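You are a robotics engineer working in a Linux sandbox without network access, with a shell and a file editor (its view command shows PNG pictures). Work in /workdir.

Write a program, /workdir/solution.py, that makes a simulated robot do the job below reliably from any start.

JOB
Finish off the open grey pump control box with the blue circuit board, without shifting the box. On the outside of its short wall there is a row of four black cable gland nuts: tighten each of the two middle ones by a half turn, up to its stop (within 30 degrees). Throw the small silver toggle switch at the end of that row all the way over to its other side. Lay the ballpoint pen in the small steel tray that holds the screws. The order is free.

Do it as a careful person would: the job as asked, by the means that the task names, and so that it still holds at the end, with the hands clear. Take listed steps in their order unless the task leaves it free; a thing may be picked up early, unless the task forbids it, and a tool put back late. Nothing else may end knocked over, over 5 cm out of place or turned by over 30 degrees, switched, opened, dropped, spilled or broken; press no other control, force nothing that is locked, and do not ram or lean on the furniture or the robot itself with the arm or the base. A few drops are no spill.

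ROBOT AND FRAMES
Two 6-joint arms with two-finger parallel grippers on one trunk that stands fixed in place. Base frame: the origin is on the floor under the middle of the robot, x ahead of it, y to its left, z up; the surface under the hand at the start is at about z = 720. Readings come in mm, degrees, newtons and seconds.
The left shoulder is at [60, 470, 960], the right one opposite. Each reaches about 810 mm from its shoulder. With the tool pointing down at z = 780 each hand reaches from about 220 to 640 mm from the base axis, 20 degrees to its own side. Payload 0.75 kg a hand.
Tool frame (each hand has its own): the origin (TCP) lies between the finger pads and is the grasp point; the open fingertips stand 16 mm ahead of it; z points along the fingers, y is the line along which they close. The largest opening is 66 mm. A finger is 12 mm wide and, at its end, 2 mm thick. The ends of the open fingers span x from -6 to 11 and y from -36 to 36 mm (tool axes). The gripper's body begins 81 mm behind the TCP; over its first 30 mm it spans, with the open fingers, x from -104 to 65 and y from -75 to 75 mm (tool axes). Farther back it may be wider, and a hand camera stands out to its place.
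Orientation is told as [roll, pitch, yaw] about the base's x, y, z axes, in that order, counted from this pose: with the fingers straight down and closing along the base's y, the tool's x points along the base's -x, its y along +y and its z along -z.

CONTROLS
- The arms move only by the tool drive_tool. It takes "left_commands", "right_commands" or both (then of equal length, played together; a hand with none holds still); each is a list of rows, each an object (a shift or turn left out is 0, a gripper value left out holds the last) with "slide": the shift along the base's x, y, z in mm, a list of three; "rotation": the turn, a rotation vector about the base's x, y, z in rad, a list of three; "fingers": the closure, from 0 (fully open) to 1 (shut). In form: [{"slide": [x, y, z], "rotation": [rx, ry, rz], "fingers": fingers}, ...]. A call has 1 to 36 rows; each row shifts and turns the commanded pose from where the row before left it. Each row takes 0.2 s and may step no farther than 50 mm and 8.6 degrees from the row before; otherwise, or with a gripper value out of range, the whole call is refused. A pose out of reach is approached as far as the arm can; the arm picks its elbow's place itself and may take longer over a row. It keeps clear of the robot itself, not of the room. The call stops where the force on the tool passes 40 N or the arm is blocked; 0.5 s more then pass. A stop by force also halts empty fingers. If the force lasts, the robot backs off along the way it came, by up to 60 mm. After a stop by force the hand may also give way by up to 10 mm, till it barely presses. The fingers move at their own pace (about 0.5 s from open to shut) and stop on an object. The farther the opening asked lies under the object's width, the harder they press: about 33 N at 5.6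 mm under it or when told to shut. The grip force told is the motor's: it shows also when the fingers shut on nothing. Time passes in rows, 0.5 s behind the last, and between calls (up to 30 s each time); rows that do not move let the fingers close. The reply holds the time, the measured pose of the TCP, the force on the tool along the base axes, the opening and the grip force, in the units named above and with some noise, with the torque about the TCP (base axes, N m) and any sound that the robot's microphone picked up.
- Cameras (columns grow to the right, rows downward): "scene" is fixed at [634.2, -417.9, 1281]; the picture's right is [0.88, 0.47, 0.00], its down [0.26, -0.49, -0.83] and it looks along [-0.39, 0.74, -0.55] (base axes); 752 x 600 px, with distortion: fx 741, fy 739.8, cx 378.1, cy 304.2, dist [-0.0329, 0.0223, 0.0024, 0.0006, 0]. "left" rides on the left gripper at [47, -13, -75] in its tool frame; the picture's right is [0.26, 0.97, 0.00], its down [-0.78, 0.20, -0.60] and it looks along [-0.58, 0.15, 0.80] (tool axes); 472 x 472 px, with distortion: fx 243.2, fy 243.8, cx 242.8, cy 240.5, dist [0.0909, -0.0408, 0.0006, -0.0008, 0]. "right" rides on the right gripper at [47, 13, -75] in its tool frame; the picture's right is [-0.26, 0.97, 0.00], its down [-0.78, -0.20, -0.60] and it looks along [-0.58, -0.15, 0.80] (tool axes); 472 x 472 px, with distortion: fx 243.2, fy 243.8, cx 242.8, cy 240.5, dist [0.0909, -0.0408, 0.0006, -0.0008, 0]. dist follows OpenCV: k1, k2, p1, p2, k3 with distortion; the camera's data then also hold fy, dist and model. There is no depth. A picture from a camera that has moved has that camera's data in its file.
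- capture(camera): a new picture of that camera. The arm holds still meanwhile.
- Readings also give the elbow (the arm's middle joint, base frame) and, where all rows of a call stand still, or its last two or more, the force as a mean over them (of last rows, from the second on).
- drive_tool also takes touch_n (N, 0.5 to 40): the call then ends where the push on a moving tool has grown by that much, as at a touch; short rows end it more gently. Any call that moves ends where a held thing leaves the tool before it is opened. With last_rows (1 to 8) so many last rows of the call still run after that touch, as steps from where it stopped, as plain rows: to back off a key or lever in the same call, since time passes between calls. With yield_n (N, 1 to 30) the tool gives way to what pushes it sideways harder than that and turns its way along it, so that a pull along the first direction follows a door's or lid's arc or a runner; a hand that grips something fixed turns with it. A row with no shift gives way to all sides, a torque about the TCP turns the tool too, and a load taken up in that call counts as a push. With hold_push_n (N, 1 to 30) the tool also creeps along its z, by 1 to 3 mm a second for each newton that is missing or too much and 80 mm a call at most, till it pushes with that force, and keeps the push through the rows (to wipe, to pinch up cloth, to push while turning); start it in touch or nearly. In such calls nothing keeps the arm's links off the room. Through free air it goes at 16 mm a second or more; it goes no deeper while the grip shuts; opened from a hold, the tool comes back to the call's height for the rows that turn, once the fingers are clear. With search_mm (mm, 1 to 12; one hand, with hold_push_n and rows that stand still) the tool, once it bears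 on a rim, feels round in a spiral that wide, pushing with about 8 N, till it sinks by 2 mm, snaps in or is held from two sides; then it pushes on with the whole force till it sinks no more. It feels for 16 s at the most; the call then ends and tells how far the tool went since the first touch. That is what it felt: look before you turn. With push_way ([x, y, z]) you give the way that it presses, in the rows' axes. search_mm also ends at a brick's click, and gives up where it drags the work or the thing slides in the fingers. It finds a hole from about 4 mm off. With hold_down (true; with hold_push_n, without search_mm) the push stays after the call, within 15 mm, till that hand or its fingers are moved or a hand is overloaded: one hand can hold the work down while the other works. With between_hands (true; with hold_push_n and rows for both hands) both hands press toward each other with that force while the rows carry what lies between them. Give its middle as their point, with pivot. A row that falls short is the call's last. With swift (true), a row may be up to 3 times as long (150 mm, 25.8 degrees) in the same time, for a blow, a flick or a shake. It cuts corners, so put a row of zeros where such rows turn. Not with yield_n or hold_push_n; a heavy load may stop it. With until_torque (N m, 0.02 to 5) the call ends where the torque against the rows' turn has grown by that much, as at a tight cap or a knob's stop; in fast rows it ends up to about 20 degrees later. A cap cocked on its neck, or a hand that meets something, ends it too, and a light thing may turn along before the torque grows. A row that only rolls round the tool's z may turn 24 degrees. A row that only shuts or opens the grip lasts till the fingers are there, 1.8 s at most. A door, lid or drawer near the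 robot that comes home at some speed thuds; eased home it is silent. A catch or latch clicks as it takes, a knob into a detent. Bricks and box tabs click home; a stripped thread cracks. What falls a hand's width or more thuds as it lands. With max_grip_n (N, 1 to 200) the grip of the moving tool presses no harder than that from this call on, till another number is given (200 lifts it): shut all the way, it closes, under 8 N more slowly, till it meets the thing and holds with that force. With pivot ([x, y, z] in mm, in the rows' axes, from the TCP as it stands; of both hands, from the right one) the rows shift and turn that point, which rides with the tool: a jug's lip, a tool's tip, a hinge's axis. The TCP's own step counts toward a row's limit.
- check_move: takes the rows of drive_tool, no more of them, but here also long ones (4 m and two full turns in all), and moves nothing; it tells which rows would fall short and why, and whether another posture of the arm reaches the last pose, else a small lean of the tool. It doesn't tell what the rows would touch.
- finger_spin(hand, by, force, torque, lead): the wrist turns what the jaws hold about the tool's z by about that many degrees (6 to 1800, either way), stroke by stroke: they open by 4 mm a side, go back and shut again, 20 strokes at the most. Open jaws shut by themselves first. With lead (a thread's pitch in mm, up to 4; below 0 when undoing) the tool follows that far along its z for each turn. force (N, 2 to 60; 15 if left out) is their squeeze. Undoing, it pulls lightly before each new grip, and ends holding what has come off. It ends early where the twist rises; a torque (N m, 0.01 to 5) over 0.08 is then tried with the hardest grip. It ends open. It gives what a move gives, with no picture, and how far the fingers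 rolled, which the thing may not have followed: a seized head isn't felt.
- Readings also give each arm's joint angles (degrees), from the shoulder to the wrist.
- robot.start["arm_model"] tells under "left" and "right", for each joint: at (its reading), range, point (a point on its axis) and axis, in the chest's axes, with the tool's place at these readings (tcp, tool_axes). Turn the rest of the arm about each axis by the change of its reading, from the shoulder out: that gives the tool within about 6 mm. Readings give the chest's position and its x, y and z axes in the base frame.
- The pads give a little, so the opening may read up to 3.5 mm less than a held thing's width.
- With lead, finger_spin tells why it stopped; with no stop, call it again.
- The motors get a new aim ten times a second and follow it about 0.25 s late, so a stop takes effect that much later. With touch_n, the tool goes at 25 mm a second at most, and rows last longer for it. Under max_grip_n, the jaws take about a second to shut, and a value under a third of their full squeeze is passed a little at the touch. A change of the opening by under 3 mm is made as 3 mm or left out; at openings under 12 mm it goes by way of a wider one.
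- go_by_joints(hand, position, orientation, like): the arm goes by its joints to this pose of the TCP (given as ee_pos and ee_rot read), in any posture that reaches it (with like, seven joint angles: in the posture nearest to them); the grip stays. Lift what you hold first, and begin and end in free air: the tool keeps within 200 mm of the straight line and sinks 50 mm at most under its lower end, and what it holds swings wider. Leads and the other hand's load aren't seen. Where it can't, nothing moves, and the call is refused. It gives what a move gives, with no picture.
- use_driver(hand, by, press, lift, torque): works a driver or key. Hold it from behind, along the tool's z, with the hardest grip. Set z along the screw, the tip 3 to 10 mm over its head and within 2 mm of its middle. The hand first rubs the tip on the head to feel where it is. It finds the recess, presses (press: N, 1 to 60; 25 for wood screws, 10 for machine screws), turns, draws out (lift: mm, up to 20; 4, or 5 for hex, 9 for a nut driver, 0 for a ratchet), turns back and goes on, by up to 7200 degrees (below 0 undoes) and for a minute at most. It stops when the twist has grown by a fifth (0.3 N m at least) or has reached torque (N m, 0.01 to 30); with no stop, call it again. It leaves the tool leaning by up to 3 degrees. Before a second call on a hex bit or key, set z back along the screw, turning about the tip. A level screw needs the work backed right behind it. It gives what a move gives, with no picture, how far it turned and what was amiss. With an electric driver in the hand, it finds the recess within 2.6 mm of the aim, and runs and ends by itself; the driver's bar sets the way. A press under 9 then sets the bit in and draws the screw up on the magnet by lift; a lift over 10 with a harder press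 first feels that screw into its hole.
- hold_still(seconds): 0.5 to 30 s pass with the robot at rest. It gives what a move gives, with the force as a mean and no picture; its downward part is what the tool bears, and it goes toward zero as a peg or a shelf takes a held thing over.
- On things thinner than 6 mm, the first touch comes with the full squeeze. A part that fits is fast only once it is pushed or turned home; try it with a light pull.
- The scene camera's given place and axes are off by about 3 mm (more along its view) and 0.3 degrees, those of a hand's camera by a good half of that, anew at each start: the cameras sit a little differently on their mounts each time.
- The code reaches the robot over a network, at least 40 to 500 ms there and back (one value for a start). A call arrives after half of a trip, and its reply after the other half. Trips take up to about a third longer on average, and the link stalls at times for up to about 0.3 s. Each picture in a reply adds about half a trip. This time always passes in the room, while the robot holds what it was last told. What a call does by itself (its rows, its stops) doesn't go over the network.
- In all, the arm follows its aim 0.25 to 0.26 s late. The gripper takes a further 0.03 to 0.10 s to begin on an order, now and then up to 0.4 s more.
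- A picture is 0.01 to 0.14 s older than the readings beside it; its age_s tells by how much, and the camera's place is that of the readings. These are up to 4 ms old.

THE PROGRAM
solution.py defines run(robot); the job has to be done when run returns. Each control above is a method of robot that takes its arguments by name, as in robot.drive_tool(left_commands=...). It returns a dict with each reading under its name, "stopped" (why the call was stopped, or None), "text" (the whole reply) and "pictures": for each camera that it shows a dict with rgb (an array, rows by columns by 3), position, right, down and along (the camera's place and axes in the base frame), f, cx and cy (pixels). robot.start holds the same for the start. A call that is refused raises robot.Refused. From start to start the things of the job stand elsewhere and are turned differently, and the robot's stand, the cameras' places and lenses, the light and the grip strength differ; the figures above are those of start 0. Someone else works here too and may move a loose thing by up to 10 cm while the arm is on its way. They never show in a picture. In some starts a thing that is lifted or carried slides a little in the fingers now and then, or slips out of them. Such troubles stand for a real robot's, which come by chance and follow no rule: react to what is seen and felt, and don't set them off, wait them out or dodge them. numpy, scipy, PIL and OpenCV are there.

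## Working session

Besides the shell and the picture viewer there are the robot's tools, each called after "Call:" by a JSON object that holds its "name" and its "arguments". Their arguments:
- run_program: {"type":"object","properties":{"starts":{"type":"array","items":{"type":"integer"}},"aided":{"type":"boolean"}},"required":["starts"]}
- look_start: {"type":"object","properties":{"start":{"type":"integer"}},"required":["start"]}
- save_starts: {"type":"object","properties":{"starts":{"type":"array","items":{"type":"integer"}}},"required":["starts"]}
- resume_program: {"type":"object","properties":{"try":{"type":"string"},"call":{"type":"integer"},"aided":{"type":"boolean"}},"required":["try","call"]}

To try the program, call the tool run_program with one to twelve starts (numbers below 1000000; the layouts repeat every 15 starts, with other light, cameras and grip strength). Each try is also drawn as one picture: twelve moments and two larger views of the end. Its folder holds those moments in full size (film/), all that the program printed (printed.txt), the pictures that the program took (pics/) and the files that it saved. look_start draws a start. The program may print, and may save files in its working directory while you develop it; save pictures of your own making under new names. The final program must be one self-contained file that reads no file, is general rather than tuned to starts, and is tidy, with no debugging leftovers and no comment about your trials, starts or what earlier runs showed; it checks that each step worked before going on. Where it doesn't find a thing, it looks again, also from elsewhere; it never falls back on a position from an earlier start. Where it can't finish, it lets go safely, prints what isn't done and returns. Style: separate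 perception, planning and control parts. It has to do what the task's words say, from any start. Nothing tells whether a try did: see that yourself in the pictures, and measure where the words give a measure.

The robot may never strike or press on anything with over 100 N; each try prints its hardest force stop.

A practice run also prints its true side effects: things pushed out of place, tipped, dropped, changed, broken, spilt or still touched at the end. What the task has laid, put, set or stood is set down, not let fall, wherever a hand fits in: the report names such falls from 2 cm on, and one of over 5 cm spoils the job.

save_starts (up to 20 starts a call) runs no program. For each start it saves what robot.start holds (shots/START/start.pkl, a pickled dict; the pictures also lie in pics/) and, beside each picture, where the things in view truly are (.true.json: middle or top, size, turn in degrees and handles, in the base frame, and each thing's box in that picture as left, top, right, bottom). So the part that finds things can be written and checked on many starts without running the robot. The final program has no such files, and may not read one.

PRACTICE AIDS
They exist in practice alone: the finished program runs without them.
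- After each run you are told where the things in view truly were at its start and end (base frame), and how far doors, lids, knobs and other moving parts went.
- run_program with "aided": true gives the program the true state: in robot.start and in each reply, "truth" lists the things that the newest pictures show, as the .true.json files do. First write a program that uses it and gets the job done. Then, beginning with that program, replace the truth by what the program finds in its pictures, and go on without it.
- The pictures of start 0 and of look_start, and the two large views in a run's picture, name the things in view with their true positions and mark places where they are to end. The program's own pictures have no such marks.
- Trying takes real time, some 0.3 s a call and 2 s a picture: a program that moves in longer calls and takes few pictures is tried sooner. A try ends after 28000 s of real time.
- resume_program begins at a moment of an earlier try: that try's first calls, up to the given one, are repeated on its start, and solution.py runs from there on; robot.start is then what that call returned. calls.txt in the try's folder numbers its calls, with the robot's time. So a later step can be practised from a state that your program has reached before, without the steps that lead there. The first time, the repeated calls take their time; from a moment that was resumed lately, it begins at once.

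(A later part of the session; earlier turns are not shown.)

```bash
cd /workdir && ls && ls src dev runs && wc -l src/*.py dev/x1.py && cat runs/005_start3/out.txt | cut -c1-220 | head -150
```

```text
all.pkl
build.sh
dev
gw.pkl
lib.py
pics
runs
shots
solution.py
src
start0
t1.py
t10.py
t11.py
t12.py
t2.py
t3.py
t4.py
t5.py
t6.py
t7.py
t8.py
t9.py
tr.py
v
dev:
arm0.py
base.py
trk.py
u2.py
util.py
x1.py

runs:
002_start10
003_start14
003_start9
004_start24
004_start3
005_start3

src:
a_geometry.py
b_edges.py
c_models.py
e_estimate.py
h_control.py
  154 src/a_geometry.py
  162 src/b_edges.py
   92 src/c_models.py
  109 src/e_estimate.py
  134 src/h_control.py
   38 dev/x1.py
  689 total
view miss [-1.6  1.5 -2.9 -0.  -0.8 -0.3] w 66.0 0.2 F [ 2.8 -2.   4.3] T 0.18  
 look 0 [14.2 17.4  2.9  3.  -1.1  0.9] 0.71
view miss [-0.9  2.  -2.3 -0.1 -0.6  0.1] w 66.0 0.1 F [-9.4  7.1  6.3] T 0.18  
 look 1 [ 0.6 -1.6  0.4  0.   0.1 -0.2] 0.72
 look 2 [ 1.4 -0.9  3.  -0.1 -0.5  0.1] 0.76
pre miss [ 2.5  1.   2.6 -0.1 -0.  -0.1] w 42.1 0.1 F [-10.2   7.4   8.9] T -0.17  
pre miss [-1.   0.7 -1.2  0.5  0.4  0.1] w 42.1 0.0 F [  6.4  -5.4 -11.7] T 0.13  
 look 3 [ 0.5 -0.4  0.2 -0.  -0.  -0.1] 0.7
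in miss [ 0.3 -0.2  0.3 -0.1 -0.   0. ] w 42.1 0.1 F [-11.9   8.6   7.5] T 0.19  
 look 4 [ 0.1 -0.6 -0.3 -0.1  0.1 -0.1] 0.69
in miss [-0.2 -0.5  0.4 -0.  -0.2 -0. ] w 42.1 0.1 F [  9.3  -9.1 -10.3] T -0.0  
grip miss [-0.3 -0.7  0.7  0.   0.  -0.2] w 24.7 12.9 F [ 7.4 -5.9 -4.6] T 0.11  
 look 5 [-0.  -0.  -0.1 -0.   0.1 -0. ] 0.65
  turn miss [-1.6 -0.5  0.3 -0.1  0.3  0.3] w 24.2 14.0 F [-13.   11.5  10. ] T -0.15  
open miss [-1.5 -0.5  0.1 -0.   0.4  0.2] w 42.4 0.1 F [-6.8  5.8  6.2] T -0.22  
 look 6 [-0.  -0.   0.5  0.1 -0.2  0.1] 0.63
back miss [ 1.2 -2.2  1.8 -0.8 -1.2 -1. ] w 42.4 0.1 F [ 5.5 -2.8  4.8] T 0.11  
in miss [ 1.5 -3.7  5.2 -1.  -1.4 -0.9] w 42.4 0.0 F [-4.8  2.6 -6.3] T -0.03  
 look 7 [-0.9 -0.5  0.1 -0.1 -0.4 -0. ] 0.76
in miss [-0.2 -0.2 -0.2  0.   0.2  0. ] w 42.4 0.1 F [  9.4  -4.7 -11.8] T -0.04  
grip miss [-0.2  0.4  0.9  0.3  0.1  0.2] w 25.5 13.9 F [ 7.9 -2.8 -3.4] T -0.04  
  turn miss [-0.7  0.   0.7 -0.1  0.3 -0.2] w 25.2 13.1 F [-9.3  7.9  7.8] T 0.05  
  turn miss [-1.2  0.   0.7  0.3  0.4  0.1] w 25.0 12.2 F [-5.9  7.1  7.6] T -0.14  
  turn miss [-2.3 -0.3  0.8  0.5  1.4  0.1] w 24.7 13.9 F [-7.   8.7  9.9] T -0.15  
  turn miss [-4.5 -0.7  0.5  0.6  1.8  0.7] w 23.7 13.0 F [-9.2  9.2 10.8] T -0.09  
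open miss [-6.1  0.2 -5.5  0.6  2.5  0.8] w 41.6 0.0 F [-2.6  3.3  5.3] T -0.07  
 look 8 [ 1.1 -0.6  0.2 -0.1  0.2 -0. ] 0.63
back miss [-1.9 -3.5 -0.8  0.1 -0.4 -0.5] w 41.6 0.0 F [ 5.  -2.9  3.9] T 0.07  
in miss [-0.6  1.9 -3.5  0.4  0.2 -0.1] w 41.6 0.0 F [-12.4   6.2   7. ] T -0.01  
 look 9 [-1.1  0.7 -0.1 -0.1 -0.5 -0. ] 0.74
in miss [-0.1 -0.  -0.1 -0.2 -0.   0.1] w 41.6 0.0 F [  9.   -3.9 -11. ] T -0.06  
grip miss [ 0.3  1.2  0.5 -0.1  0.2  0.2] w 25.7 13.2 F [ 8.2 -3.7 -2.2] T -0.02  
  turn miss [ 0.   1.3  0.5 -0.2  0.6 -0. ] w 25.5 13.4 F [-13.7   9.3  10. ] T 0.07  
  turn miss [-0.2  1.6  0.2 -0.   1.1  0.2] w 25.5 12.8 F [-7.9  9.2  8.3] T -0.05  
  turn miss [-1.1  1.6  0.5 -0.4  1.5  0.4] w 25.2 13.1 F [-7.3  9.1  9.5] T -0.19  
  turn miss [-2.3  1.4  0.2  0.1  2.   0.6] w 25.0 13.6 F [-7.8 10.4 10.5] T -0.21  
open miss [-4.7  1.3 -3.8  0.1  2.5  0.8] w 41.9 0.0 F [-8.1  6.7  6.2] T 0.13  
 look 10 [ 1.1 -2.  -0.  -0.3  0.3 -0.3] 0.64
back miss [-0.5 -0.9 -0.2  0.2 -0.  -0.3] w 41.9 0.0 F [ 5.1 -3.2  4.1] T 0.03  
in miss [-0.7 -0.1 -1.5  0.2  0.2 -0.1] w 41.9 0.1 F [-12.1   4.7   7.3] T -0.09  
 look 11 [-0.6  0.1  0.5 -0.1 -0.5 -0. ] 0.74
in miss [ 0.1  0.5  1.  -0.1 -0.2 -0.2] w 41.9 0.0 F [ 10.7  -7.6 -12.1] T -0.04  
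grip miss [-0.9  2.3  0.2 -0.3  0.   0.3] w 25.2 13.7 F [11.6 -7.2 -5.4] T 0.04  
  turn miss [-0.8  2.4  0.1 -0.3  0.3  0.3] w 25.0 13.3 F [-10.8   7.4   8.5] T 0.06  
  turn miss [-1.2  2.5  0.8 -0.6  1.1  0.4] w 25.0 13.0 F [-9.7 10.   8.8] T -0.12  
  turn miss [-1.7  2.2  1.3 -1.1  1.5  1.1] w 25.2 14.0 F [-11.8  11.4  11.3] T -0.25  
  turn miss [-2.2  4.   3.4 -1.4  1.6  2. ] w 25.7 14.6 F [-18.3  15.   15.3] T -0.25  
open miss [-5.   1.3 -5.  -0.2  2.8  0.8] w 41.9 0.0 F [-8.3  7.7  6.7] T 0.2  
 look 12 [ 0.6 -1.6 -0.  -0.3  0.2 -0.1] 0.64
back miss [ 0.9  0.3 -0.7  0.2  0.1  0.3] w 41.9 0.0 F [ 4.6 -3.4  3.4] T 0.04  
in miss [-0.6  0.1  0.2 -0.   0.2  0.2] w 41.9 0.0 F [-12.5   5.5   7.4] T -0.09  
 look 13 [-0.6  0.3  0.2 -0.  -0.2  0. ] 0.76
in miss [-0.4 -0.1  0.6 -0.2 -0.   0.2] w 41.9 0.0 F [-11.3   6.4   8. ] T -0.06  
grip miss [ 1.4  1.1  0.7 -0.3 -0.2  0.3] w 27.8 13.7 F [-8.3  4.9  7.5] T 0.04  
  turn miss [ 0.7  2.   0.8 -0.5  0.4  0.3] w 27.6 12.9 F [-15.2   9.7  11. ] T 0.03  
  turn miss [-0.3  1.5  1.1 -0.3  0.8  0.2] w 26.0 12.1 F [-10.7   8.5  11.1] T -0.01  
open miss [-2.2  1.5 -3.7  0.1  1.4  0.4] w 42.1 0.0 F [-10.1   8.8   6.8] T -0.02  
 look 14 [ 0.5 -0.7 -0.4 -0.2  0.2 -0.3] 0.73
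back miss [ 0.2 -0.1 -0.7  0.2  0.1 -0.2] w 42.1 0.1 F [ 3.3 -3.9  4.7] T 0.05  
[0.53, -1.15, -0.73, 2.53, 0.49, -2.05] [0.15, 1.1, 0.4, 0.31, 0.22, 0.17]
 look 15 [-0.5  0.2 -0.1 -0.1 -0.1  0.2] 0.63
pre miss [-1.2 -0.1 -0.2  0.2 -0.2  0.1] w 50.2 0.0 F [-10.8   6.6   8.2] T 0.06  
pre miss [-0.   0.3 -0.2  0.1  0.  -0.3] w 50.2 0.1 F [ 3.3 -3.6  2.3] T -0.01  
 look 16 [-0.   0.4  0.5  0.  -0.1  0.1] 0.62
in miss [-0.4 -1.5  0.1 -0.3  0.  -0. ] w 50.2 0.1 F [-12.3   7.3   8.4] T -0.11  
 look 17 [-0.6 -0.1  0.1 -0.3 -0.3  0.2] 0.56
in miss [ 1.  -0.6  2.2 -0.2 -0.4 -0.1] w 50.2 0.0 F [-3.4  3.5  5. ] T 0.04  
grip miss [ 0.7 -0.4  1.7 -0.2 -0.3  0.3] w 33.3 13.0 F [-5.   4.3  4.1] T 0.04  
 look 18 [-0.5  0.3 -0.1 -0.  -0.1  0.1] 0.55
  turn miss [-0.5  0.   1.4 -0.3  0.5  0. ] w 33.0 12.8 F [ 0.1  1.4 -9.7] T -0.04  
  turn miss [-1.5 -0.3  0.6 -0.4  1.  -0.2] w 32.8 13.4 F [-11.6   9.8   9.9] T -0.06  
  turn miss [-1.9 -0.1 -0.3 -0.6  1.6 -0.1] w 32.8 13.2 F [-8.1  9.1  8.5] T -0.0  
  turn miss [-2.8 -0.1 -1.2 -0.4  2.1 -0.1] w 32.5 13.4 F [-8.5 12.2  8.1] T -0.16  
open miss [-5.6 -0.7 -6.2 -0.4  2.6  0.1] w 50.4 0.2 F [-10.2  11.4   7.3] T -0.02  
 look 19 [ 0.6 -1.2  0.6 -0.6  0.3  0. ] 0.45
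back miss [-1.4  1.3 -1.3  0.2  0.4  0.1] w 50.4 0.1 F [ 3.9 -4.1  4.5] T 0.1  
in miss [-1.1  0.7 -1.9  0.   0.1 -0.1] w 50.4 0.1 F [-11.4   6.3   7.8] T -0.0  
 look 20 [ 0.9 -1.9 -0.2  0.4  0.  -0.4] 0.64
in miss [-0.3  0.3 -0.2 -0.1 -0.2  0.1] w 50.4 0.1 F [ 11.7  -7.6 -10.2] T 0.12  
grip miss [ 0.3  1.4  0.9 -0.2 -0.2  0.1] w 33.3 13.6 F [ 9.8 -5.9 -5.1] T -0.07  
 look 21 [-0.5 -0.  -0.6  0.1  0.   0.1] 0.66
  turn miss [-1.2  0.8  1.  -0.3  0.6 -0.2] w 32.5 12.1 F [-7.4  5.8  0.1] T 0.03  
  turn miss [-1.4 -0.3  1.  -0.3  1.2 -0.4] w 32.5 11.7 F [-12.7  11.2  10.4] T -0.08  
  turn miss [-1.9 -0.9  1.  -0.5  1.7 -0.1] w 32.5 13.7 F [-12.9  12.6  10.2] T -0.1  
  turn miss [-2.4 -1.5  0.7 -0.5  2.1 -0.4] w 32.2 12.7 F [-10.6  12.1   8.7] T -0.15  
open miss [-4.2 -1.4 -4.7 -0.4  2.5 -0.3] w 50.2 0.0 F [-10.1  10.1   7.3] T 0.06  
 look 22 [ 1.4  1.6  0.5  0.2  0.  -0. ] 0.73
back miss [ 0.5 -0.5  1.4  0.1  0.3 -0.3] w 50.2 0.1 F [ 3.9 -3.2  4.4] T 0.04  
in miss [-0.6  0.3 -0.3 -0.   0.1 -0.1] w 50.2 0.2 F [-11.    7.    8.3] T 0.1  
 look 23 [-0.9 -1.7  0.  -0.1  0.1 -0.1] 0.63
in miss [ 1.   1.2  0.2  0.1 -0.1  0.3] w 50.2 0.0 F [  3.4  -2.3 -10. ] T -0.06  
grip miss [ 0.7  1.   0.2  0.3 -0.1  0.1] w 33.0 13.3 F [ 4.2 -3.  -4.4] T -0.09  
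 look 24 [-0.1 -0.1 -0.5  0.  -0.1  0.1] 0.67
  turn miss [ 0.2  0.5  0.3 -0.3  0.5  0.2] w 33.0 13.1 F [-2.   3.2 -2. ] T 0.05  
  turn miss [-0.4 -0.3  0.3 -0.5  1.  -0. ] w 32.8 12.2 F [-7.6  8.7  7.7] T -0.1  
  turn miss [-0.7 -0.6  0.3 -0.5  1.6  0.2] w 32.8 12.6 F [-7.8  9.9  8.5] T -0.16  
  turn miss [-1.5 -1.1  0.4 -0.6  2.   0.1] w 32.2 13.5 F [-8.2 10.7  9.1] T -0.12  
open miss [-5.1 -2.8 -5.4 -0.2  2.4  0.1] w 50.2 0.0 F [-6.9  7.4  6.5] T -0.11  
 look 25 [ 1.3  1.2  0.6  0.1 -0.  -0.2] 0.74
back miss [-0.2 -1.8 -0.3  0.3 -0.1 -0.1] w 50.2 0.0 F [ 2.6 -2.5  3.8] T 0.1  
in miss [-0.3  0.9  0.2  0.2 -0.  -0.1] w 50.2 0.2 F [-12.    7.2   7.2] T -0.1  
 look 26 [-0.2 -1.4  0.6 -0.1 -0.1 -0.1] 0.62
in miss [-0.8  0.7 -0.6 -0.1  0.1 -0. ] w 50.2 0.0 F [ 10.1  -6.6 -11.3] T 0.1  
grip miss [-0.5  1.9 -0.1  0.2  0.1  0.2] w 32.2 13.1 F [ 8.  -3.8 -6.3] T -0.02  
 look 27 [-0.4  0.1 -0.6 -0.  -0.   0.2] 0.67
  turn miss [-0.5  3.3 -0.9 -0.6  0.9  0.6] w 32.5 13.6 F [-7.3  6.9 -1.6] T -0.09  
  turn miss [-0.3  5.7 -0.5 -0.9  1.3  0.7] w 32.0 13.1 F [-13.1  13.7  10.8] T -0.08  
  turn miss [ 1.5  8.6  1.7 -0.4  1.6  1.6] w 25.5 12.3 F [-11.3  15.4  13.8] T -0.04  
  turn miss [  2.2   9.9   1.  -13.7   1.1   3.3] w 13.8 11.9 F [ 0.8 -2.8  0.7] T -0.2 stopped in row 2 (left hand): the held thing left the tool; the commanded pose is now the measured one 
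open miss [  2.1   9.7   0.9 -12.7   1.3   2.7] w 50.4 0.0 F [ 3.1 -1.5 -0.7] T 0.08  
 look 28 [-2.5  9.1  0.6  1.2  0.2  1.1] 0.51
back miss [ 4.7 -3.2 13.4  1.  -0.9  1.5] w 50.4 0.0 F [ 3.5 -3.7  4.7] T 0.06  
[-0.29, -0.37, -0.13, 2.02, 0.24, -1.28] [0.19, 1.15, 0.59, 0.57, 0.15, 0.59]
 look 29 [ 1.6 -0.5  2.3  0.  -0.4 -0.9] 0.67
```

```bash
cd /workdir && cat src/a_geometry.py src/h_control.py dev/x1.py
```

```text
"""Finish the pump control box: tighten two gland nuts, throw the toggle, put the pen away.

Parts of this file:
  geometry    poses, arm kinematics and the shapes of the hand and of the things
  perception  outlines fitted to pictures, and a filter that merges them
  planning    choice of hand, views and grips by reach and clearance
  control     moves that allow for joint friction, and moves guided by the hand camera
  job         the three steps, each with its checks

Lengths are in mm.  Angles are in degrees.  A pose is a 4 x 4 matrix.
"""
import itertools
from collections import namedtuple

import cv2
import numpy as np
from scipy.ndimage import gaussian_filter1d, map_coordinates
from scipy.spatial.transform import Rotation


class StepFailed(Exception):
    """A step of the job cannot be finished."""


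# ======================================================================================
# Geometry
# ======================================================================================

X_AXIS, Y_AXIS, Z_AXIS = np.eye(3)
HANDS = ("left", "right")
BENCH_Z = 720.0


def unit(v):
    v = np.asarray(v, float)
    return v / (np.linalg.norm(v, axis=-1, keepdims=True) + 1e-12)


def wrap(angle, period=360.0):
    return (angle + period / 2) % period - period / 2


def shift(vector):
    pose = np.eye(4)
    pose[:3, 3] = vector
    return pose


def turn(rotation_vector):
    pose = np.eye(4)
    pose[:3, :3] = cv2.Rodrigues(np.radians(rotation_vector, dtype=float))[0]
    return pose


def inverse(pose):
    result = np.eye(4)
    result[:3, :3] = pose[:3, :3].T
    result[:3, 3] = -pose[:3, 3] @ pose[:3, :3]
    return result


def apply(pose, points):
    return np.asarray(points, float) @ pose[:3, :3].T + pose[:3, 3]


def nudged(pose, step, centre):
    """The pose turned by step[3:] about centre, then shifted by step[:3]."""
    return shift(centre + step[:3]) @ turn(step[3:]) @ shift(-centre) @ pose


def step_between(pose, other, centre):
    """The step with which nudged() takes pose to other."""
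    motion = other @ inverse(pose)
    return np.r_[apply(motion, centre) - centre,
                 Rotation.from_matrix(motion[:3, :3]).as_rotvec(degrees=True)]


class Kinematics:
    """A six-joint arm with a spherical wrist; its sizes come from the robot's arm model."""

    def __init__(self, start, hand):
        model = start["arm_model"][hand]
        chest = np.array(start["chest position"])
        at, points = np.delete(model["at"], 2), np.delete(model["point"], 2, 0) + chest
        self.limits = np.delete(model["range"], 2, 0)
        self.sense = np.sign(model["axis"][0][2])
        self.shoulder = points[1]
        self.upper = np.linalg.norm(points[2] - points[1])
        self.fore = np.linalg.norm(points[4] - points[2])
        self.hand = np.linalg.norm(model["tcp"] + chest - points[4])
        self.crank = np.degrees(np.arccos((points[2] - points[1])[2] / self.upper)) - at[1]

    def tool(self, q):
        return (shift(self.shoulder) @ turn(Z_AXIS * self.sense * q[0])
                @ turn(Y_AXIS * (q[1] + self.crank)) @ shift(Z_AXIS * self.upper)
                @ turn(Y_AXIS * (q[2] - self.crank)) @ shift(Z_AXIS * self.fore)
                @ turn(Z_AXIS * self.sense * q[3]) @ turn(Y_AXIS * q[4])
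                @ turn(Z_AXIS * self.sense * q[5]) @ shift(Z_AXIS * self.hand))

    def joints(self, tool):
        """Joint angles for a tool pose, elbow up; None beyond the arm's length."""
        wrist = tool[:3, 3] - tool[:3, 2] * self.hand - self.shoulder
        cosine = (wrist @ wrist - self.upper ** 2 - self.fore ** 2) / (2 * self.upper * self.fore)
        if abs(cosine) >= 1:
            return None
        bend, heading = np.arccos(cosine), np.arctan2(wrist[1], wrist[0])
        lean = (np.arctan2(np.hypot(*wrist[:2]), wrist[2])
                - np.arctan2(self.fore * np.sin(bend), self.upper + self.fore * cosine))
        forearm = turn(Z_AXIS * np.degrees(heading)) @ turn(Y_AXIS * np.degrees(lean + bend))
        m = forearm[:3, :3].T @ tool[:3, :3]
        q = np.degrees([self.sense * heading, lean, bend,
                        self.sense * np.arctan2(m[1, 2], m[0, 2]),
                        np.arccos(np.clip(m[2, 2], -1, 1)),
                        self.sense * np.arctan2(m[2, 1], -m[2, 0])])
        return q + [0, -self.crank, self.crank, 0, 0, 0]

    def jacobian(self, q, point=np.zeros(3)):
        """Shift of a point of the tool, and turn of the tool, per degree of each joint."""
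        tool = self.tool(q)
        return np.column_stack([step_between(tool, self.tool(q + 0.01 * e), apply(tool, point))
                                for e in np.eye(6)]) / 0.01

    def freedom(self, q):
        """Degrees left to the nearest joint limit, straight elbow or straight wrist."""
        if q is None:
            return -np.inf
        return min(np.min(q - self.limits[:, 0]), np.min(self.limits[:, 1] - q),
                   q[2] - self.crank - 16, q[4] - 8)


# The hand, in the tool frame.  A finger is a wedge that widens from its tip backwards.
FULL_OPENING = 66.0
TIPS = np.array([3.4, 0.0, 16.15])


def finger_section(side, opening, back):
    """The four corners of a finger's cross-section, so far back from its tip."""
    return np.array([[x, side * (opening / 2 + y), TIPS[2] - back]
                     for x in (-1.46 - 0.356 * back, 8.23 + 0.206 * back)
                     for y in (0.097 * back, 2.83 + 0.413 * back)])


# The box.  Origin: on the gland wall, on the axis of the largest gland; x into the box, z up.
Gland = namedtuple("Gland", "name y flange_radius flats hex_end length nose_radius")
GLANDS = (Gland("first gland nut", -30.9, 11.1, 17.2, 17.4, 23.7, 6.5),
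          Gland("large middle gland nut", 0.0, 19.15, 31.0, 22.4, 32.1, 10.6),
          Gland("small middle gland nut", 35.8, 15.0, 24.0, 19.5, 27.0, 8.7),
          Gland("last gland nut", 60.6, 10.8, 16.6, 17.0, 22.4, 5.7))
FLANGE_THICKNESS, HEX_START = 4.3, 8.4
GLAND_HEIGHT = 47.0
RIM_Z, RIM_X, RIM_Y, RIM_WIDTH = 31.4, (-1.85, 278.2), (-64.5, 114.5), 5.35
TOGGLE_PIVOT = np.array([-10.5, 78.7, 11.0])
TOGGLE_LENGTH, TOGGLE_THROW = 26.0, 25.0


# ======================================================================================
# Control
# ======================================================================================

class Arm:
    """Moves one arm along paths of joint readings, leading each joint by its friction."""

    MAX_ROWS = 36

    def __init__(self, rig, hand):
        self.rig, self.hand = rig, hand
        self.kinematics = rig.kinematics[hand]
        self.aim = shift(7 * Z_AXIS) @ self.told_tool()
        self.sag = np.array([0.0, -1.3, -0.2, 0.0, 0.1, 0.0])
        self.friction = np.array([0.2, 1.3, 0.45, 0.35, 0.25, 0.2])
        self.heading = np.zeros(6)

    def reading(self, name):
        return np.array(self.rig.readings[f"{self.hand}_{name}"], float)

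    def opening(self):
        return float(self.reading("gripper_width"))

    def told_tool(self):
        pose = shift(self.reading("ee_pos"))
        pose[:3, :3] = Rotation.from_euler("xyz", self.reading("ee_rot"), degrees=True).as_matrix()
        return pose @ turn(180 * Y_AXIS)

    def joints(self):
        """The joint readings, sharpened by the finer reading of the tool's position."""
        joints = np.delete(self.reading("joint angles"), 2)
        slopes = self.kinematics.jacobian(joints)[:3]
        miss = self.reading("ee_pos") - self.kinematics.tool(joints)[:3, 3]
        return joints + slopes.T @ np.linalg.solve(slopes @ slopes.T + 20 * np.eye(3), miss)

    def tool(self):
        return self.rig.estimate.tool(self.hand, self.joints())

    def _drive(self, aims, opening, **options):
        """Send poses as rows; the reason for a stop, or None."""
        rows = []
        for aim in aims:
            step = step_between(self.aim, aim, self.aim[:3, 3])
            parts = int(max(np.linalg.norm(step[:3]) / 45, np.linalg.norm(step[3:]) / 8)) + 1
            row = {"slide": (step[:3] / parts).tolist(), "rotation": np.radians(step[3:] / parts).tolist()}
            if opening is not None:
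                row["fingers"] = float(np.clip(1 - opening / FULL_OPENING, 0, 1))
            rows += [row] * parts
            self.aim = aim
        for first in range(0, len(rows), self.MAX_ROWS):
            commands = {f"{self.hand}_commands": rows[first:first + self.MAX_ROWS]}
            self.rig.readings = self.rig.robot.drive_tool(**commands, **options)
            if self.rig.readings["stopped"]:
                self.aim = self.told_tool()
                self.heading[:] = 0
                return self.rig.readings["stopped"]
        return None

    def follow(self, path, opening=None, free=True, **options):
        """Pass through the joint readings, one a row.  Free moves teach sag and friction."""
        start = previous = self.joints()
        aims = []
        for joints in path:
            change = joints - previous
            self.heading = np.where(np.abs(change) > 0.03, np.sign(change), self.heading)
            lead = self.sag + self.friction * self.heading
            aims.append(self.kinematics.tool(joints + lead))
            previous = joints
        stop = self._drive(aims + aims[-1:], opening, **options)
        if free and not stop:
            reached = self.joints()
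            moved = (reached - start) * self.heading > 0.05
            short = np.clip(previous - reached, -1, 1) * (moved | ((previous - reached) * self.heading > 0))
            self.sag += 0.5 * short
            self.friction = np.maximum(self.friction + 0.2 * short * self.heading, 0.05)
        return stop

    def move(self, tool, opening=None, pace=20.0, **options):
        """Take the fingertips along a straight line to a true pose, by pace mm a row."""
        start = self.tool()
        tips = apply(start, TIPS)
        step = step_between(start, tool, tips)
        rows = int(max(np.linalg.norm(step[:3]), 4 * np.linalg.norm(step[3:])) / pace) + 1
        return self.trace([nudged(start, step * (k + 1) / rows, tips) for k in range(rows)], opening, **options)

    def trace(self, tools, opening=None, **options):
        path = [self.rig.estimate.joints(self.hand, tool) for tool in tools]
        if any(joints is None for joints in path):
            raise StepFailed(f"the {self.hand} arm does not reach")
        return self.follow(path, opening, **options)

    def swing(self, joints, opening=None):
        """Go to a posture with all joints moving evenly."""
        start = self.joints()
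        travel = np.linalg.norm((self.kinematics.tool(joints) - self.kinematics.tool(start))[:3, 3])
        rows = int(max(travel / 20, np.abs(joints - start).max() / 5)) + 2
        ease = (1 - np.cos(np.linspace(0, np.pi, rows + 1)[1:])) / 2
        return self.follow(start + ease[:, None] * (joints - start), opening)

    def settle(self, tool, tolerance=0.7, tries=6):
        """Correct small misses until the fingertips are at a true pose; the miss that is left."""
        for attempt in range(tries + 1):
            miss = step_between(self.tool(), tool, apply(tool, TIPS))
            if attempt == tries or (np.linalg.norm(miss[:3]) < tolerance and np.linalg.norm(miss[3:]) < 1.5):
                return np.linalg.norm(miss[:3])
            self.trace([tool])

    def grip(self, opening, force=None):
        options = {} if force is None else {"max_grip_n": force}
        self._drive([self.aim] * 2, opening, **options)
        return self.opening()


class Rig:
    """The robot with its newest readings, its two arms and the shared estimate."""

    def __init__(self, robot):
        self.robot, self.readings = robot, robot.start
        self.kinematics = {hand: Kinematics(robot.start, hand) for hand in HANDS}
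        self.estimate = Estimate(self.kinematics)
        self.arms = {hand: Arm(self, hand) for hand in HANDS}

    def capture(self, name):
        data = self.robot.capture(camera=name)["pictures"][name]
        if name == "scene":
            return Picture(name, data)
        arm = self.arms[name]
        picture = Picture(name, data, arm.joints(), arm.opening())
        self.estimate.note_posture(name, picture.joints)
        if name in self.estimate.mounts:
            picture.cover_fingers(self.estimate.mounts[name])
        return picture

import pickle
np.set_printoptions(suppress=True,precision=1,linewidth=200)
def nut_tool(g,theta,out,phi,side,beta=0):
    return shift([-out,g.y,0])@turn(X_AXIS*theta)@turn(Z_AXIS*beta)@turn(Y_AXIS*(90+phi))@turn(Z_AXIS*90*side)@shift(-TIPS)
def run(robot):
    T={t['name']:t for t in robot.start['truth']}
    t=T['pump gland nut']; yaw=np.degrees(np.arctan2(t['axis'][1],t['axis'][0]))
    rig=Rig(robot); E=rig.estimate; E.place('box',np.r_[t['pivot'],yaw],[3,3,.5,1])
    h='left' if t['pivot'][1]>-20 else 'right'; A=rig.arms[h]; LOG=[]; OUT=open('out.txt','w')
    def pr(*a): print(*a,file=OUT,flush=True)
    p=rig.capture(h); E.mounts[h]=find_mount(p,A.told_tool()).camera; M=box_model({})
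    def look(tag=''):
        p=rig.capture(h); cam,S=E.expect(p,'box',GLAND_ROW); m=best_match(p,M,GLAND_ROW,cam,S); E.absorb(p,'box',GLAND_ROW,m)
        pr(' look',len(LOG),step_between(cam,m.camera,GLAND_ROW),round(m.support,2)); d=dict(p.__dict__); d['rgb']=p.rgb.astype(np.uint8); del d['grey']; LOG.append((d,m.camera,tag))
    def st(tag,tool):
        B=inverse(E.pose('box')); pr(tag,'miss',step_between(tool,B@A.tool(),apply(tool,TIPS)),'w',A.opening(),A.reading('grasp_force'),'F',B[:3,:3]@A.reading('ft_force'),'T',round((B[:3,:3]@A.reading('wrist_torque'))[0],2),rig.readings['stopped'] or '',[v for k,v in rig.readings.items() if 'sound' in k or 'heard' in k] or '')
    B=lambda:E.pose('box')
    for d in (140,70):
        v=shift(GLAND_ROW)@turn(Y_AXIS*135)@shift([0,0,-d]); A.swing(E.joints(h,B()@v)); st('view',v); look()
    side=1 if h=='left' else -1
    for g,out,op,ths in ((GLANDS[2],17.5,42,[(9,30),(-30,30),(-30,30),(-30,30),(-30,0)]),(GLANDS[1],20,50,[(-40,20)]*4)):
        pre=nut_tool(g,ths[0][0],out+30,28,side); A.swing(E.joints(h,B()@shift([-10,0,20])@pre),op); look()
        A.move(B()@pre,pace=8); st('pre',pre); A.settle(B()@pre); st('pre',pre); look()
        for a,b in ths:
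            tl=nut_tool(g,a,out,28,side); A.move(B()@tl,pace=5); st('in',tl); look(); A.settle(B()@tl); st('in',tl)
            A.grip(0,15); st('grip',tl)
            if a==ths[0][0]: look('grip')
            n=max(1,round((b-a)/15))
            for k in range(n):
                ts=[nut_tool(g,a+(b-a)*(k+f)/n,out,28,side) for f in (.25,.5,.75,1)]
                A.trace([B()@x for x in ts],free=False); st('  turn',ts[-1])
            A.grip(op); st('open',ts[-1]); look()
            nx=-30 if g is GLANDS[2] else -40
            ts=[nut_tool(g,x,out+3,28,side) for x in np.linspace(b,nx,14)]; A.trace([B()@x for x in ts]); st('back',ts[-1])
        A.move(B()@shift([-35,0,0])@ts[-1],pace=8)
        pr(A.sag.round(2).tolist(),A.friction.round(2).tolist())
    A.swing(E.joints(h,B()@v)); look()
    pickle.dump(LOG,open('log.pkl','wb'))
```

```bash
cd /workdir && cat src/b_edges.py src/c_models.py src/e_estimate.py
```

```text
# ======================================================================================
# Perception: outlines in pictures
# ======================================================================================

# Points on the edges of a model, the edges' directions there, and for each point whether the
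# picture is known to grow brighter towards the edge's left.
Outline = namedtuple("Outline", "points tangents signed")
Match = namedtuple("Match", "camera information support strain")


def joined(outlines):
    return Outline(*(np.concatenate(part) for part in zip(*outlines)))


def subset(outline, keep):
    return Outline(*(part[keep] for part in outline))


def straight_edge(start, end, count, signed=True):
    return Outline(np.linspace(start, end, count),
                   np.tile(unit(np.subtract(end, start)), (count, 1)), np.full(count, signed))


class Picture:
    """A picture with its lens; one from a hand also keeps the arm's joints and opening."""

    def __init__(self, name, data, joints=None, opening=None):
        self.name, self.joints, self.opening = name, joints, opening
        self.rgb = np.asarray(data["rgb"], np.float32)
        self.grey = self.rgb.mean(2)
        self.size = np.array(self.grey.shape[::-1])
        self.focal = np.array([data["f"], data.get("fy", data["f"])])
        self.middle = np.array([data["cx"], data["cy"]])
        self.distortion = np.array(data.get("dist", np.zeros(5)), float)
        self.told_pose = shift(data["position"])
        self.told_pose[:3, :3] = Rotation.from_matrix(
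            np.column_stack([data["right"], data["down"], data["along"]])).as_matrix()
        self.covered = np.zeros(self.grey.shape, np.uint8)

    def project(self, camera, points):
        local = apply(inverse(camera), points)
        depth = np.maximum(local[..., 2], 1.0)
        x, y = local[..., 0] / depth, local[..., 1] / depth
        k1, k2, p1, p2, k3 = self.distortion
        r2 = np.minimum(x * x + y * y, 2.0)
        gain = 1 + r2 * (k1 + r2 * (k2 + r2 * k3)) + 2 * np.clip(p1 * y + p2 * x, -0.01, 0.01)
        return np.stack([x * gain + p2 * r2, y * gain + p1 * r2], -1) * self.focal + self.middle

    def ray(self, camera, pixel):
        flat = ((pixel - self.middle) / self.focal).reshape(1, 1, 2)
        flat = cv2.undistortPoints(flat, np.eye(3), self.distortion).ravel()
        return unit(camera[:3, :3] @ np.r_[flat, 1.0])

    def shows(self, pixels):
        inside = np.all((pixels > 3) & (pixels < self.size - 4), axis=-1)
        at = np.clip(pixels, 0, self.size - 1).round().astype(int)
        return inside & (self.covered[at[..., 1], at[..., 0]] == 0)

    def cover(self, camera, corners):
        """Leave out what a convex body hides."""
        hull = cv2.convexHull(self.project(camera, corners).round().astype(np.int32))
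        cv2.fillConvexPoly(self.covered, hull, 1)
        cv2.polylines(self.covered, [hull], True, 1, 7)

    def cover_fingers(self, mount):
        self.covered[:] = 0
        for side in (-1, 1):
            sections = [finger_section(side, self.opening, back) for back in (0, 25, 55, 62, 76)]
            self.cover(mount, np.vstack(sections[:3]))
            self.cover(mount, np.vstack(sections[2:] + [sections[3] + [6, 0, 0],
                                                        sections[4] + [8, 0, 0]]))

    def brightness(self, pixels):
        return map_coordinates(self.grey, [pixels[..., 1], pixels[..., 0]], order=1, mode="nearest")

    def edge_frames(self, camera, outline):
        """Where the outline's points lie in the picture, and the edges' normals there."""
        pixels = self.project(camera, outline.points)
        along = unit(self.project(camera, outline.points + 0.1 * outline.tangents) - pixels)
        return pixels, np.c_[along[:, 1], -along[:, 0]]

    def find_edges(self, camera, outline, reach):
        """The nearest clear edge across each point of the outline: place, normal and weight."""
        pixels, normals = self.edge_frames(camera, outline)
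        steps = np.arange(-reach - 1, reach + 1.01, 0.25)
        across = pixels[:, None] + normals[:, None] * steps[:, None]
        along = np.c_[-normals[:, 1], normals[:, 0]][:, None]
        profile = np.mean([self.brightness(across + k * along) for k in (-1, 0, 1)], axis=0)
        slope = 4 * gaussian_filter1d(profile, 3, axis=1, order=1, mode="nearest")
        slope = np.where(outline.signed[:, None], slope, np.abs(slope))
        peak = (slope >= np.roll(slope, 1, 1)) & (slope >= np.roll(slope, -1, 1))
        peak[:, :3] = peak[:, -3:] = False
        contrast = peak * slope / (gaussian_filter1d(profile, 4, axis=1) + 10)
        best = np.argmax(np.minimum(contrast, 0.12) * np.exp(-0.5 * (steps / reach) ** 2), axis=1)
        weight = np.clip((contrast[np.arange(len(best)), best] - 0.02) / 0.05, 0, 1)
        found = pixels + normals * steps[best, None]
        return found, normals, weight * self.shows(pixels) * self.shows(found)


def fit_outline(picture, model, centre, expected, spread, guess, reaches):
    """Move the camera, in the model's frame, until the model's outline lies on edges.

    expected and spread are the camera's pose and its covariance (of a step about centre) as
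    known without this picture; guess is the pose to begin with.
    """
    stiffness = np.linalg.inv(spread)
    step = step_between(expected, guess, centre)
    for reach in reaches:
        outline = model(picture, nudged(expected, step, centre))
        found, normals, weight = picture.find_edges(nudged(expected, step, centre), outline, reach)

        def misses(trial):
            pixels = picture.project(nudged(expected, trial, centre), outline.points)
            return np.sum((pixels - found) * normals, axis=1)

        for _ in range(3):
            miss = misses(step)
            slopes = np.column_stack([misses(step + 0.01 * e) - miss for e in np.eye(6)]) / 0.01
            trust = 0.4 * weight / (1 + (miss / max(0.6, reach / 3)) ** 2)
            information = slopes.T @ (slopes * trust[:, None])
            step = step - np.linalg.solve(information + stiffness,
                                          slopes.T @ (trust * miss) + stiffness @ step)
    camera = nudged(expected, step, centre)
    shown = picture.shows(picture.project(camera, outline.points)).sum()
    support = np.sum(weight * np.exp(-0.5 * misses(step) ** 2)) / max(shown, 0.4 * len(weight))
    return Match(camera, information, support, step @ stiffness @ step)


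def likely_cameras(picture, model, centre, expected, spread, count):
    """Coarse search over the camera's aim, roll and distance: the best few poses."""
    sight = centre - expected[:3, 3]
    distance, way = np.linalg.norm(sight), unit(sight)
    scale = picture.focal[0] / distance
    span = int(np.clip(1.6 * scale * np.sqrt(np.linalg.eigvalsh(spread[:3, :3])[-1]), 5, 50))
    rolls = int(min(3 * np.sqrt(way @ spread[3:, 3:] @ way) / 2, 7))
    depths = int(min(3 * np.sqrt(way @ spread[:3, :3] @ way) / distance / 0.035, 7))

    down, right = np.gradient(cv2.GaussianBlur(np.log(picture.grey + 10), (0, 0), 2))
    usable = (1 - cv2.dilate(picture.covered, np.ones((5, 5)))) / (np.hypot(right, down) + 0.03)
    right, down = (np.pad(g * usable, 4 * span) for g in (right, down))
    outline = model(picture, expected)
    outline = subset(outline, np.flatnonzero(outline.signed)[::max(1, outline.signed.sum() // 110)])

    ranked = []
    for roll, depth in itertools.product(range(-rolls, rolls + 1), range(-depths, depths + 1)):
        camera = nudged(expected, np.r_[0.035 * depth * sight, 2 * roll * way], centre)
        pixels, normals = picture.edge_frames(camera, outline)
        votes = np.zeros((2 * span + 1, 2 * span + 1), np.float32)
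        for (u, v), (nu, nv) in zip(pixels.round().astype(int) + 2 * span, normals):
            if 0 <= u < picture.size[0] + 4 * span and 0 <= v < picture.size[1] + 4 * span:
                window = np.s_[v:v + 4 * span + 1:2, u:u + 4 * span + 1:2]
                votes += right[window] * nu + down[window] * nv
        _, score, _, place = cv2.minMaxLoc(votes)
        ranked.append((score, camera, 2 * (np.array(place) - span)))
    ranked.sort(key=lambda entry: -entry[0])
    cameras = []
    for _, camera, offset in ranked[:count]:
        seen = picture.ray(camera, picture.project(camera, centre) + offset)
        cameras.append(nudged(camera, np.r_[0, 0, 0, np.degrees(np.cross(seen, way))], camera[:3, 3]))
    return cameras


# ======================================================================================
# Perception: the fingers and the box
# ======================================================================================

GLAND_ROW = np.array([-12.0, 20.0, 0.0])


def finger_outline(picture, _camera):
    edges = []
    for side in (-1, 1):
        def corner(back, index):
            return finger_section(side, picture.opening, back)[index]

        for start, end, count in ((corner(0, 0) + 2 * X_AXIS, corner(0, 2) - 2 * X_AXIS, 12),
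                                  (corner(50, 0), corner(3, 0), 28),
                                  (corner(2, 3), corner(24, 3), 24)):
            edges.append(straight_edge(*(start, end)[::side], count))
    return joined(edges)


def ring(gland, out, radius, angles):
    """Points round a gland's axis, so far out from the wall; angles run clockwise from the top."""
    angles = np.radians(angles)
    return np.c_[np.full(len(angles), -out), gland.y - radius * np.sin(angles), radius * np.cos(angles)]


def gland_bodies(gland, flat_angle):
    """Flange, nut and dome as convex sets of corners; a nut of unknown angle is taken as round."""
    sixths, circle = np.arange(0, 360, 60), np.arange(0, 360, 10)
    radius = gland.flats / 2
    nut = (radius * 1.04, circle) if flat_angle is None else (radius * 1.155, sixths + flat_angle + 30)
    bends = np.radians(np.linspace(0, 90, 6))
    return [np.vstack([ring(gland, out, gland.flange_radius, sixths) for out in (0, FLANGE_THICKNESS)]),
            np.vstack([ring(gland, out, *nut) for out in (HEX_START, gland.hex_end)]),
            np.vstack([ring(gland, gland.hex_end + (gland.length - gland.hex_end) * np.sin(bend),
                            gland.nose_radius + (radius - 0.4 - gland.nose_radius) * np.cos(bend),
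                            circle) for bend in bends])]


def silhouettes(picture, camera, groups):
    """For groups of convex bodies, the part of each body's silhouette that stands free."""
    bodies = [(number, body) for number, group in enumerate(groups) for body in group]
    hulls = []
    for _, body in bodies:
        pixels = picture.project(camera, body)
        order = cv2.convexHull(pixels.astype(np.float32), returnPoints=False).ravel()
        sides = np.roll(pixels[order], -1, 0) - pixels[order]
        hulls.append((body[order], pixels[order], sides, unit(np.c_[sides[:, 1], -sides[:, 0]])))
    outlines = []
    for own, (corners, pixels, sides, _) in enumerate(hulls):
        lengths = np.linalg.norm(sides, axis=1)
        marks = np.r_[0, np.cumsum(lengths)]
        stops = np.arange(1, marks[-1], max(2.5, marks[-1] / 200))
        k = np.searchsorted(marks, stops) - 1
        part = ((stops - marks[k]) / lengths[k])[:, None]
        places, free = pixels[k] + sides[k] * part, np.ones(len(k), bool)
        for other, (_, rim, _, normals) in enumerate(hulls):
            if other != own:
                gap = 0 if bodies[other][0] == bodies[own][0] else 2.5
                free &= np.max(places @ normals.T - np.sum(rim * normals, axis=1), axis=1) > gap
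        runs = (np.roll(corners, -1, 0) - corners)[k]
        outlines.append(subset(Outline(corners[k] + runs * part, unit(runs), np.ones(len(k), bool)), free))
    return outlines


def wall_outline(eye):
    """The edges of the box's shell that the glands do not hide from the eye."""
    top = RIM_X[0] + (RIM_WIDTH if eye[2] > RIM_Z else 0)
    edges = [straight_edge([3.8, 95, -29.7], [3.8, -45, -29.7], 36),
             straight_edge([top, -40, RIM_Z], [top, 90, RIM_Z], 36)]
    if eye[2] > RIM_Z + 10:
        edges.append(straight_edge([RIM_X[1], -45, RIM_Z], [RIM_X[1], 95, RIM_Z], 20, False))
        edges += [straight_edge([20, y, RIM_Z], [255, y, RIM_Z], 15, False) for y in RIM_Y]
    outline = joined(edges)
    free = np.ones(len(outline.points), bool)
    for gland in GLANDS:
        for out in np.linspace(2, gland.length - 2, 5):
            part = (-out - eye[0]) / (outline.points[:, 0] - eye[0])
            passing = eye + (outline.points - eye) * part[:, None]
            free &= np.hypot(passing[:, 1] - gland.y, passing[:, 2]) > gland.flange_radius + 1
    return subset(outline, free)


def box_model(flat_angles):
    """The outline of the box, given the angles of those nuts that are known."""
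    groups = [gland_bodies(gland, flat_angles.get(gland)) for gland in GLANDS]

    def outline(picture, camera):
        return joined(silhouettes(picture, camera, groups) + [wall_outline(camera[:3, 3])])
    return outline


# ======================================================================================
# Perception: one estimate of the arms' errors and the things' places
# ======================================================================================

class Estimate:
    """A Kalman filter over the arms' reading errors, the scene camera and the things.

    Per arm it keeps six joint offsets and a small free error of the tool; per thing x, y, z
    and yaw.  Each fitted outline ties a camera to a thing.
    """

    ARM_SPREAD = [1.0, 1.5, 2.0, 3.0, 3.0, 3.0, 1.5, 1.5, 1.5, 0.4, 0.4, 0.4]

    def __init__(self, kinematics):
        self.kinematics = kinematics
        self.slots = {"left": np.arange(0, 12), "right": np.arange(12, 24), "scene": np.arange(24, 30),
                      "box": np.arange(30, 34), "tray": np.arange(34, 38), "pen": np.arange(38, 42)}
        self.state = np.zeros(42)
        self.covariance = np.diag(np.square(self.ARM_SPREAD * 2 + [4, 4, 4, 0.4, 0.4, 0.4] + [1] * 12))
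        self.mounts = {}
        self.last_joints = {}

    def place(self, thing, values, spread):
        """Start afresh with a thing's place."""
        slots = self.slots[thing]
        self.state[slots] = values
        self.covariance[slots, :] = self.covariance[:, slots] = 0
        self.covariance[slots, slots] = np.square(spread)

    def loosen(self, name, spread):
        self.covariance[self.slots[name], self.slots[name]] += np.square(spread)

    def note_posture(self, hand, joints):
        """An arm's errors drift as its posture changes."""
        travel = np.linalg.norm(joints - self.last_joints.get(hand, joints))
        self.last_joints[hand] = joints
        drift = np.sqrt(0.02 + travel / 60)
        self.loosen(hand, np.r_[drift * np.array([0.1, 0.1, 0.15, 0.6, 0.5, 0.5]),
                                np.full(3, 0.4 + 0.6 * drift), np.full(3, 0.1)])

    def pose(self, thing, state=None):
        values = (self.state if state is None else state)[self.slots[thing]]
        return shift(values[:3]) @ turn(Z_AXIS * values[3])

    def tool(self, hand, joints, state=None):
        """Where the tool truly is when the joints read so."""
        errors = (self.state if state is None else state)[self.slots[hand]]
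        tool = self.kinematics[hand].tool(joints + errors[:6])
        return nudged(tool, errors[6:], tool[:3, 3])

    def joints(self, hand, tool):
        """What the joints must read for the tool truly to be there; None if out of reach."""
        errors = self.state[self.slots[hand]]
        joints = self.kinematics[hand].joints(nudged(tool, -errors[6:], tool[:3, 3]))
        return None if joints is None else joints - errors[:6]

    def camera(self, picture, thing=None, state=None):
        """The pose of a picture's camera, in the base frame or in that of a thing."""
        state = self.state if state is None else state
        if picture.name == "scene":
            camera = nudged(picture.told_pose, state[self.slots["scene"]], picture.told_pose[:3, 3])
        else:
            camera = self.tool(picture.name, picture.joints, state) @ self.mounts[picture.name]
        return camera if thing is None else inverse(self.pose(thing, state)) @ camera

    def _slopes(self, picture, thing, centre, state):
        camera = self.camera(picture, thing, state)
        slopes = np.zeros((6, len(state)))
        for slot in np.r_[self.slots[picture.name], self.slots[thing]]:
            trial = state.copy()
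            trial[slot] += 0.01
            slopes[:, slot] = step_between(camera, self.camera(picture, thing, trial), centre) / 0.01
        return camera, slopes

    def expect(self, picture, thing, centre):
        """The camera's pose in the thing's frame, with its covariance."""
        camera, slopes = self._slopes(picture, thing, centre, self.state)
        return camera, slopes @ self.covariance @ slopes.T

    def absorb(self, picture, thing, centre, match):
        """Take over a match that was fitted against expect()."""
        state = self.state
        for _ in range(4):
            camera, slopes = self._slopes(picture, thing, centre, state)
            spread = slopes @ self.covariance @ slopes.T
            gain = self.covariance @ slopes.T @ np.linalg.inv(spread)
            state = self.state + gain @ (step_between(camera, match.camera, centre)
                                         + slopes @ (state - self.state))
        remaining = np.linalg.inv(np.linalg.inv(spread) + match.information)
        self.covariance = self.covariance - gain @ (spread - remaining) @ gain.T
        self.covariance = (self.covariance + self.covariance.T) / 2
        self.state = state


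def best_match(picture, model, centre, expected, spread):
    """Fit from the expected pose and from the likeliest others; keep the best supported."""
    guesses = [expected] + likely_cameras(picture, model, centre, expected, spread, 5)
    matches = [fit_outline(picture, model, centre, expected, spread, guess, (5, 3, 2, 2))
               for guess in guesses]
    return max(matches, key=lambda match: match.support - 0.002 * match.strain)


def find_mount(picture, told_tool):
    """How the hand camera sits on the tool, from the outline of the open fingers."""
    told = inverse(told_tool) @ picture.told_pose
    spread = np.diag(np.square([2.5, 2.5, 2.5, 0.3, 0.3, 0.3]))
    return best_match(picture, finger_outline, TIPS, told, spread)
```

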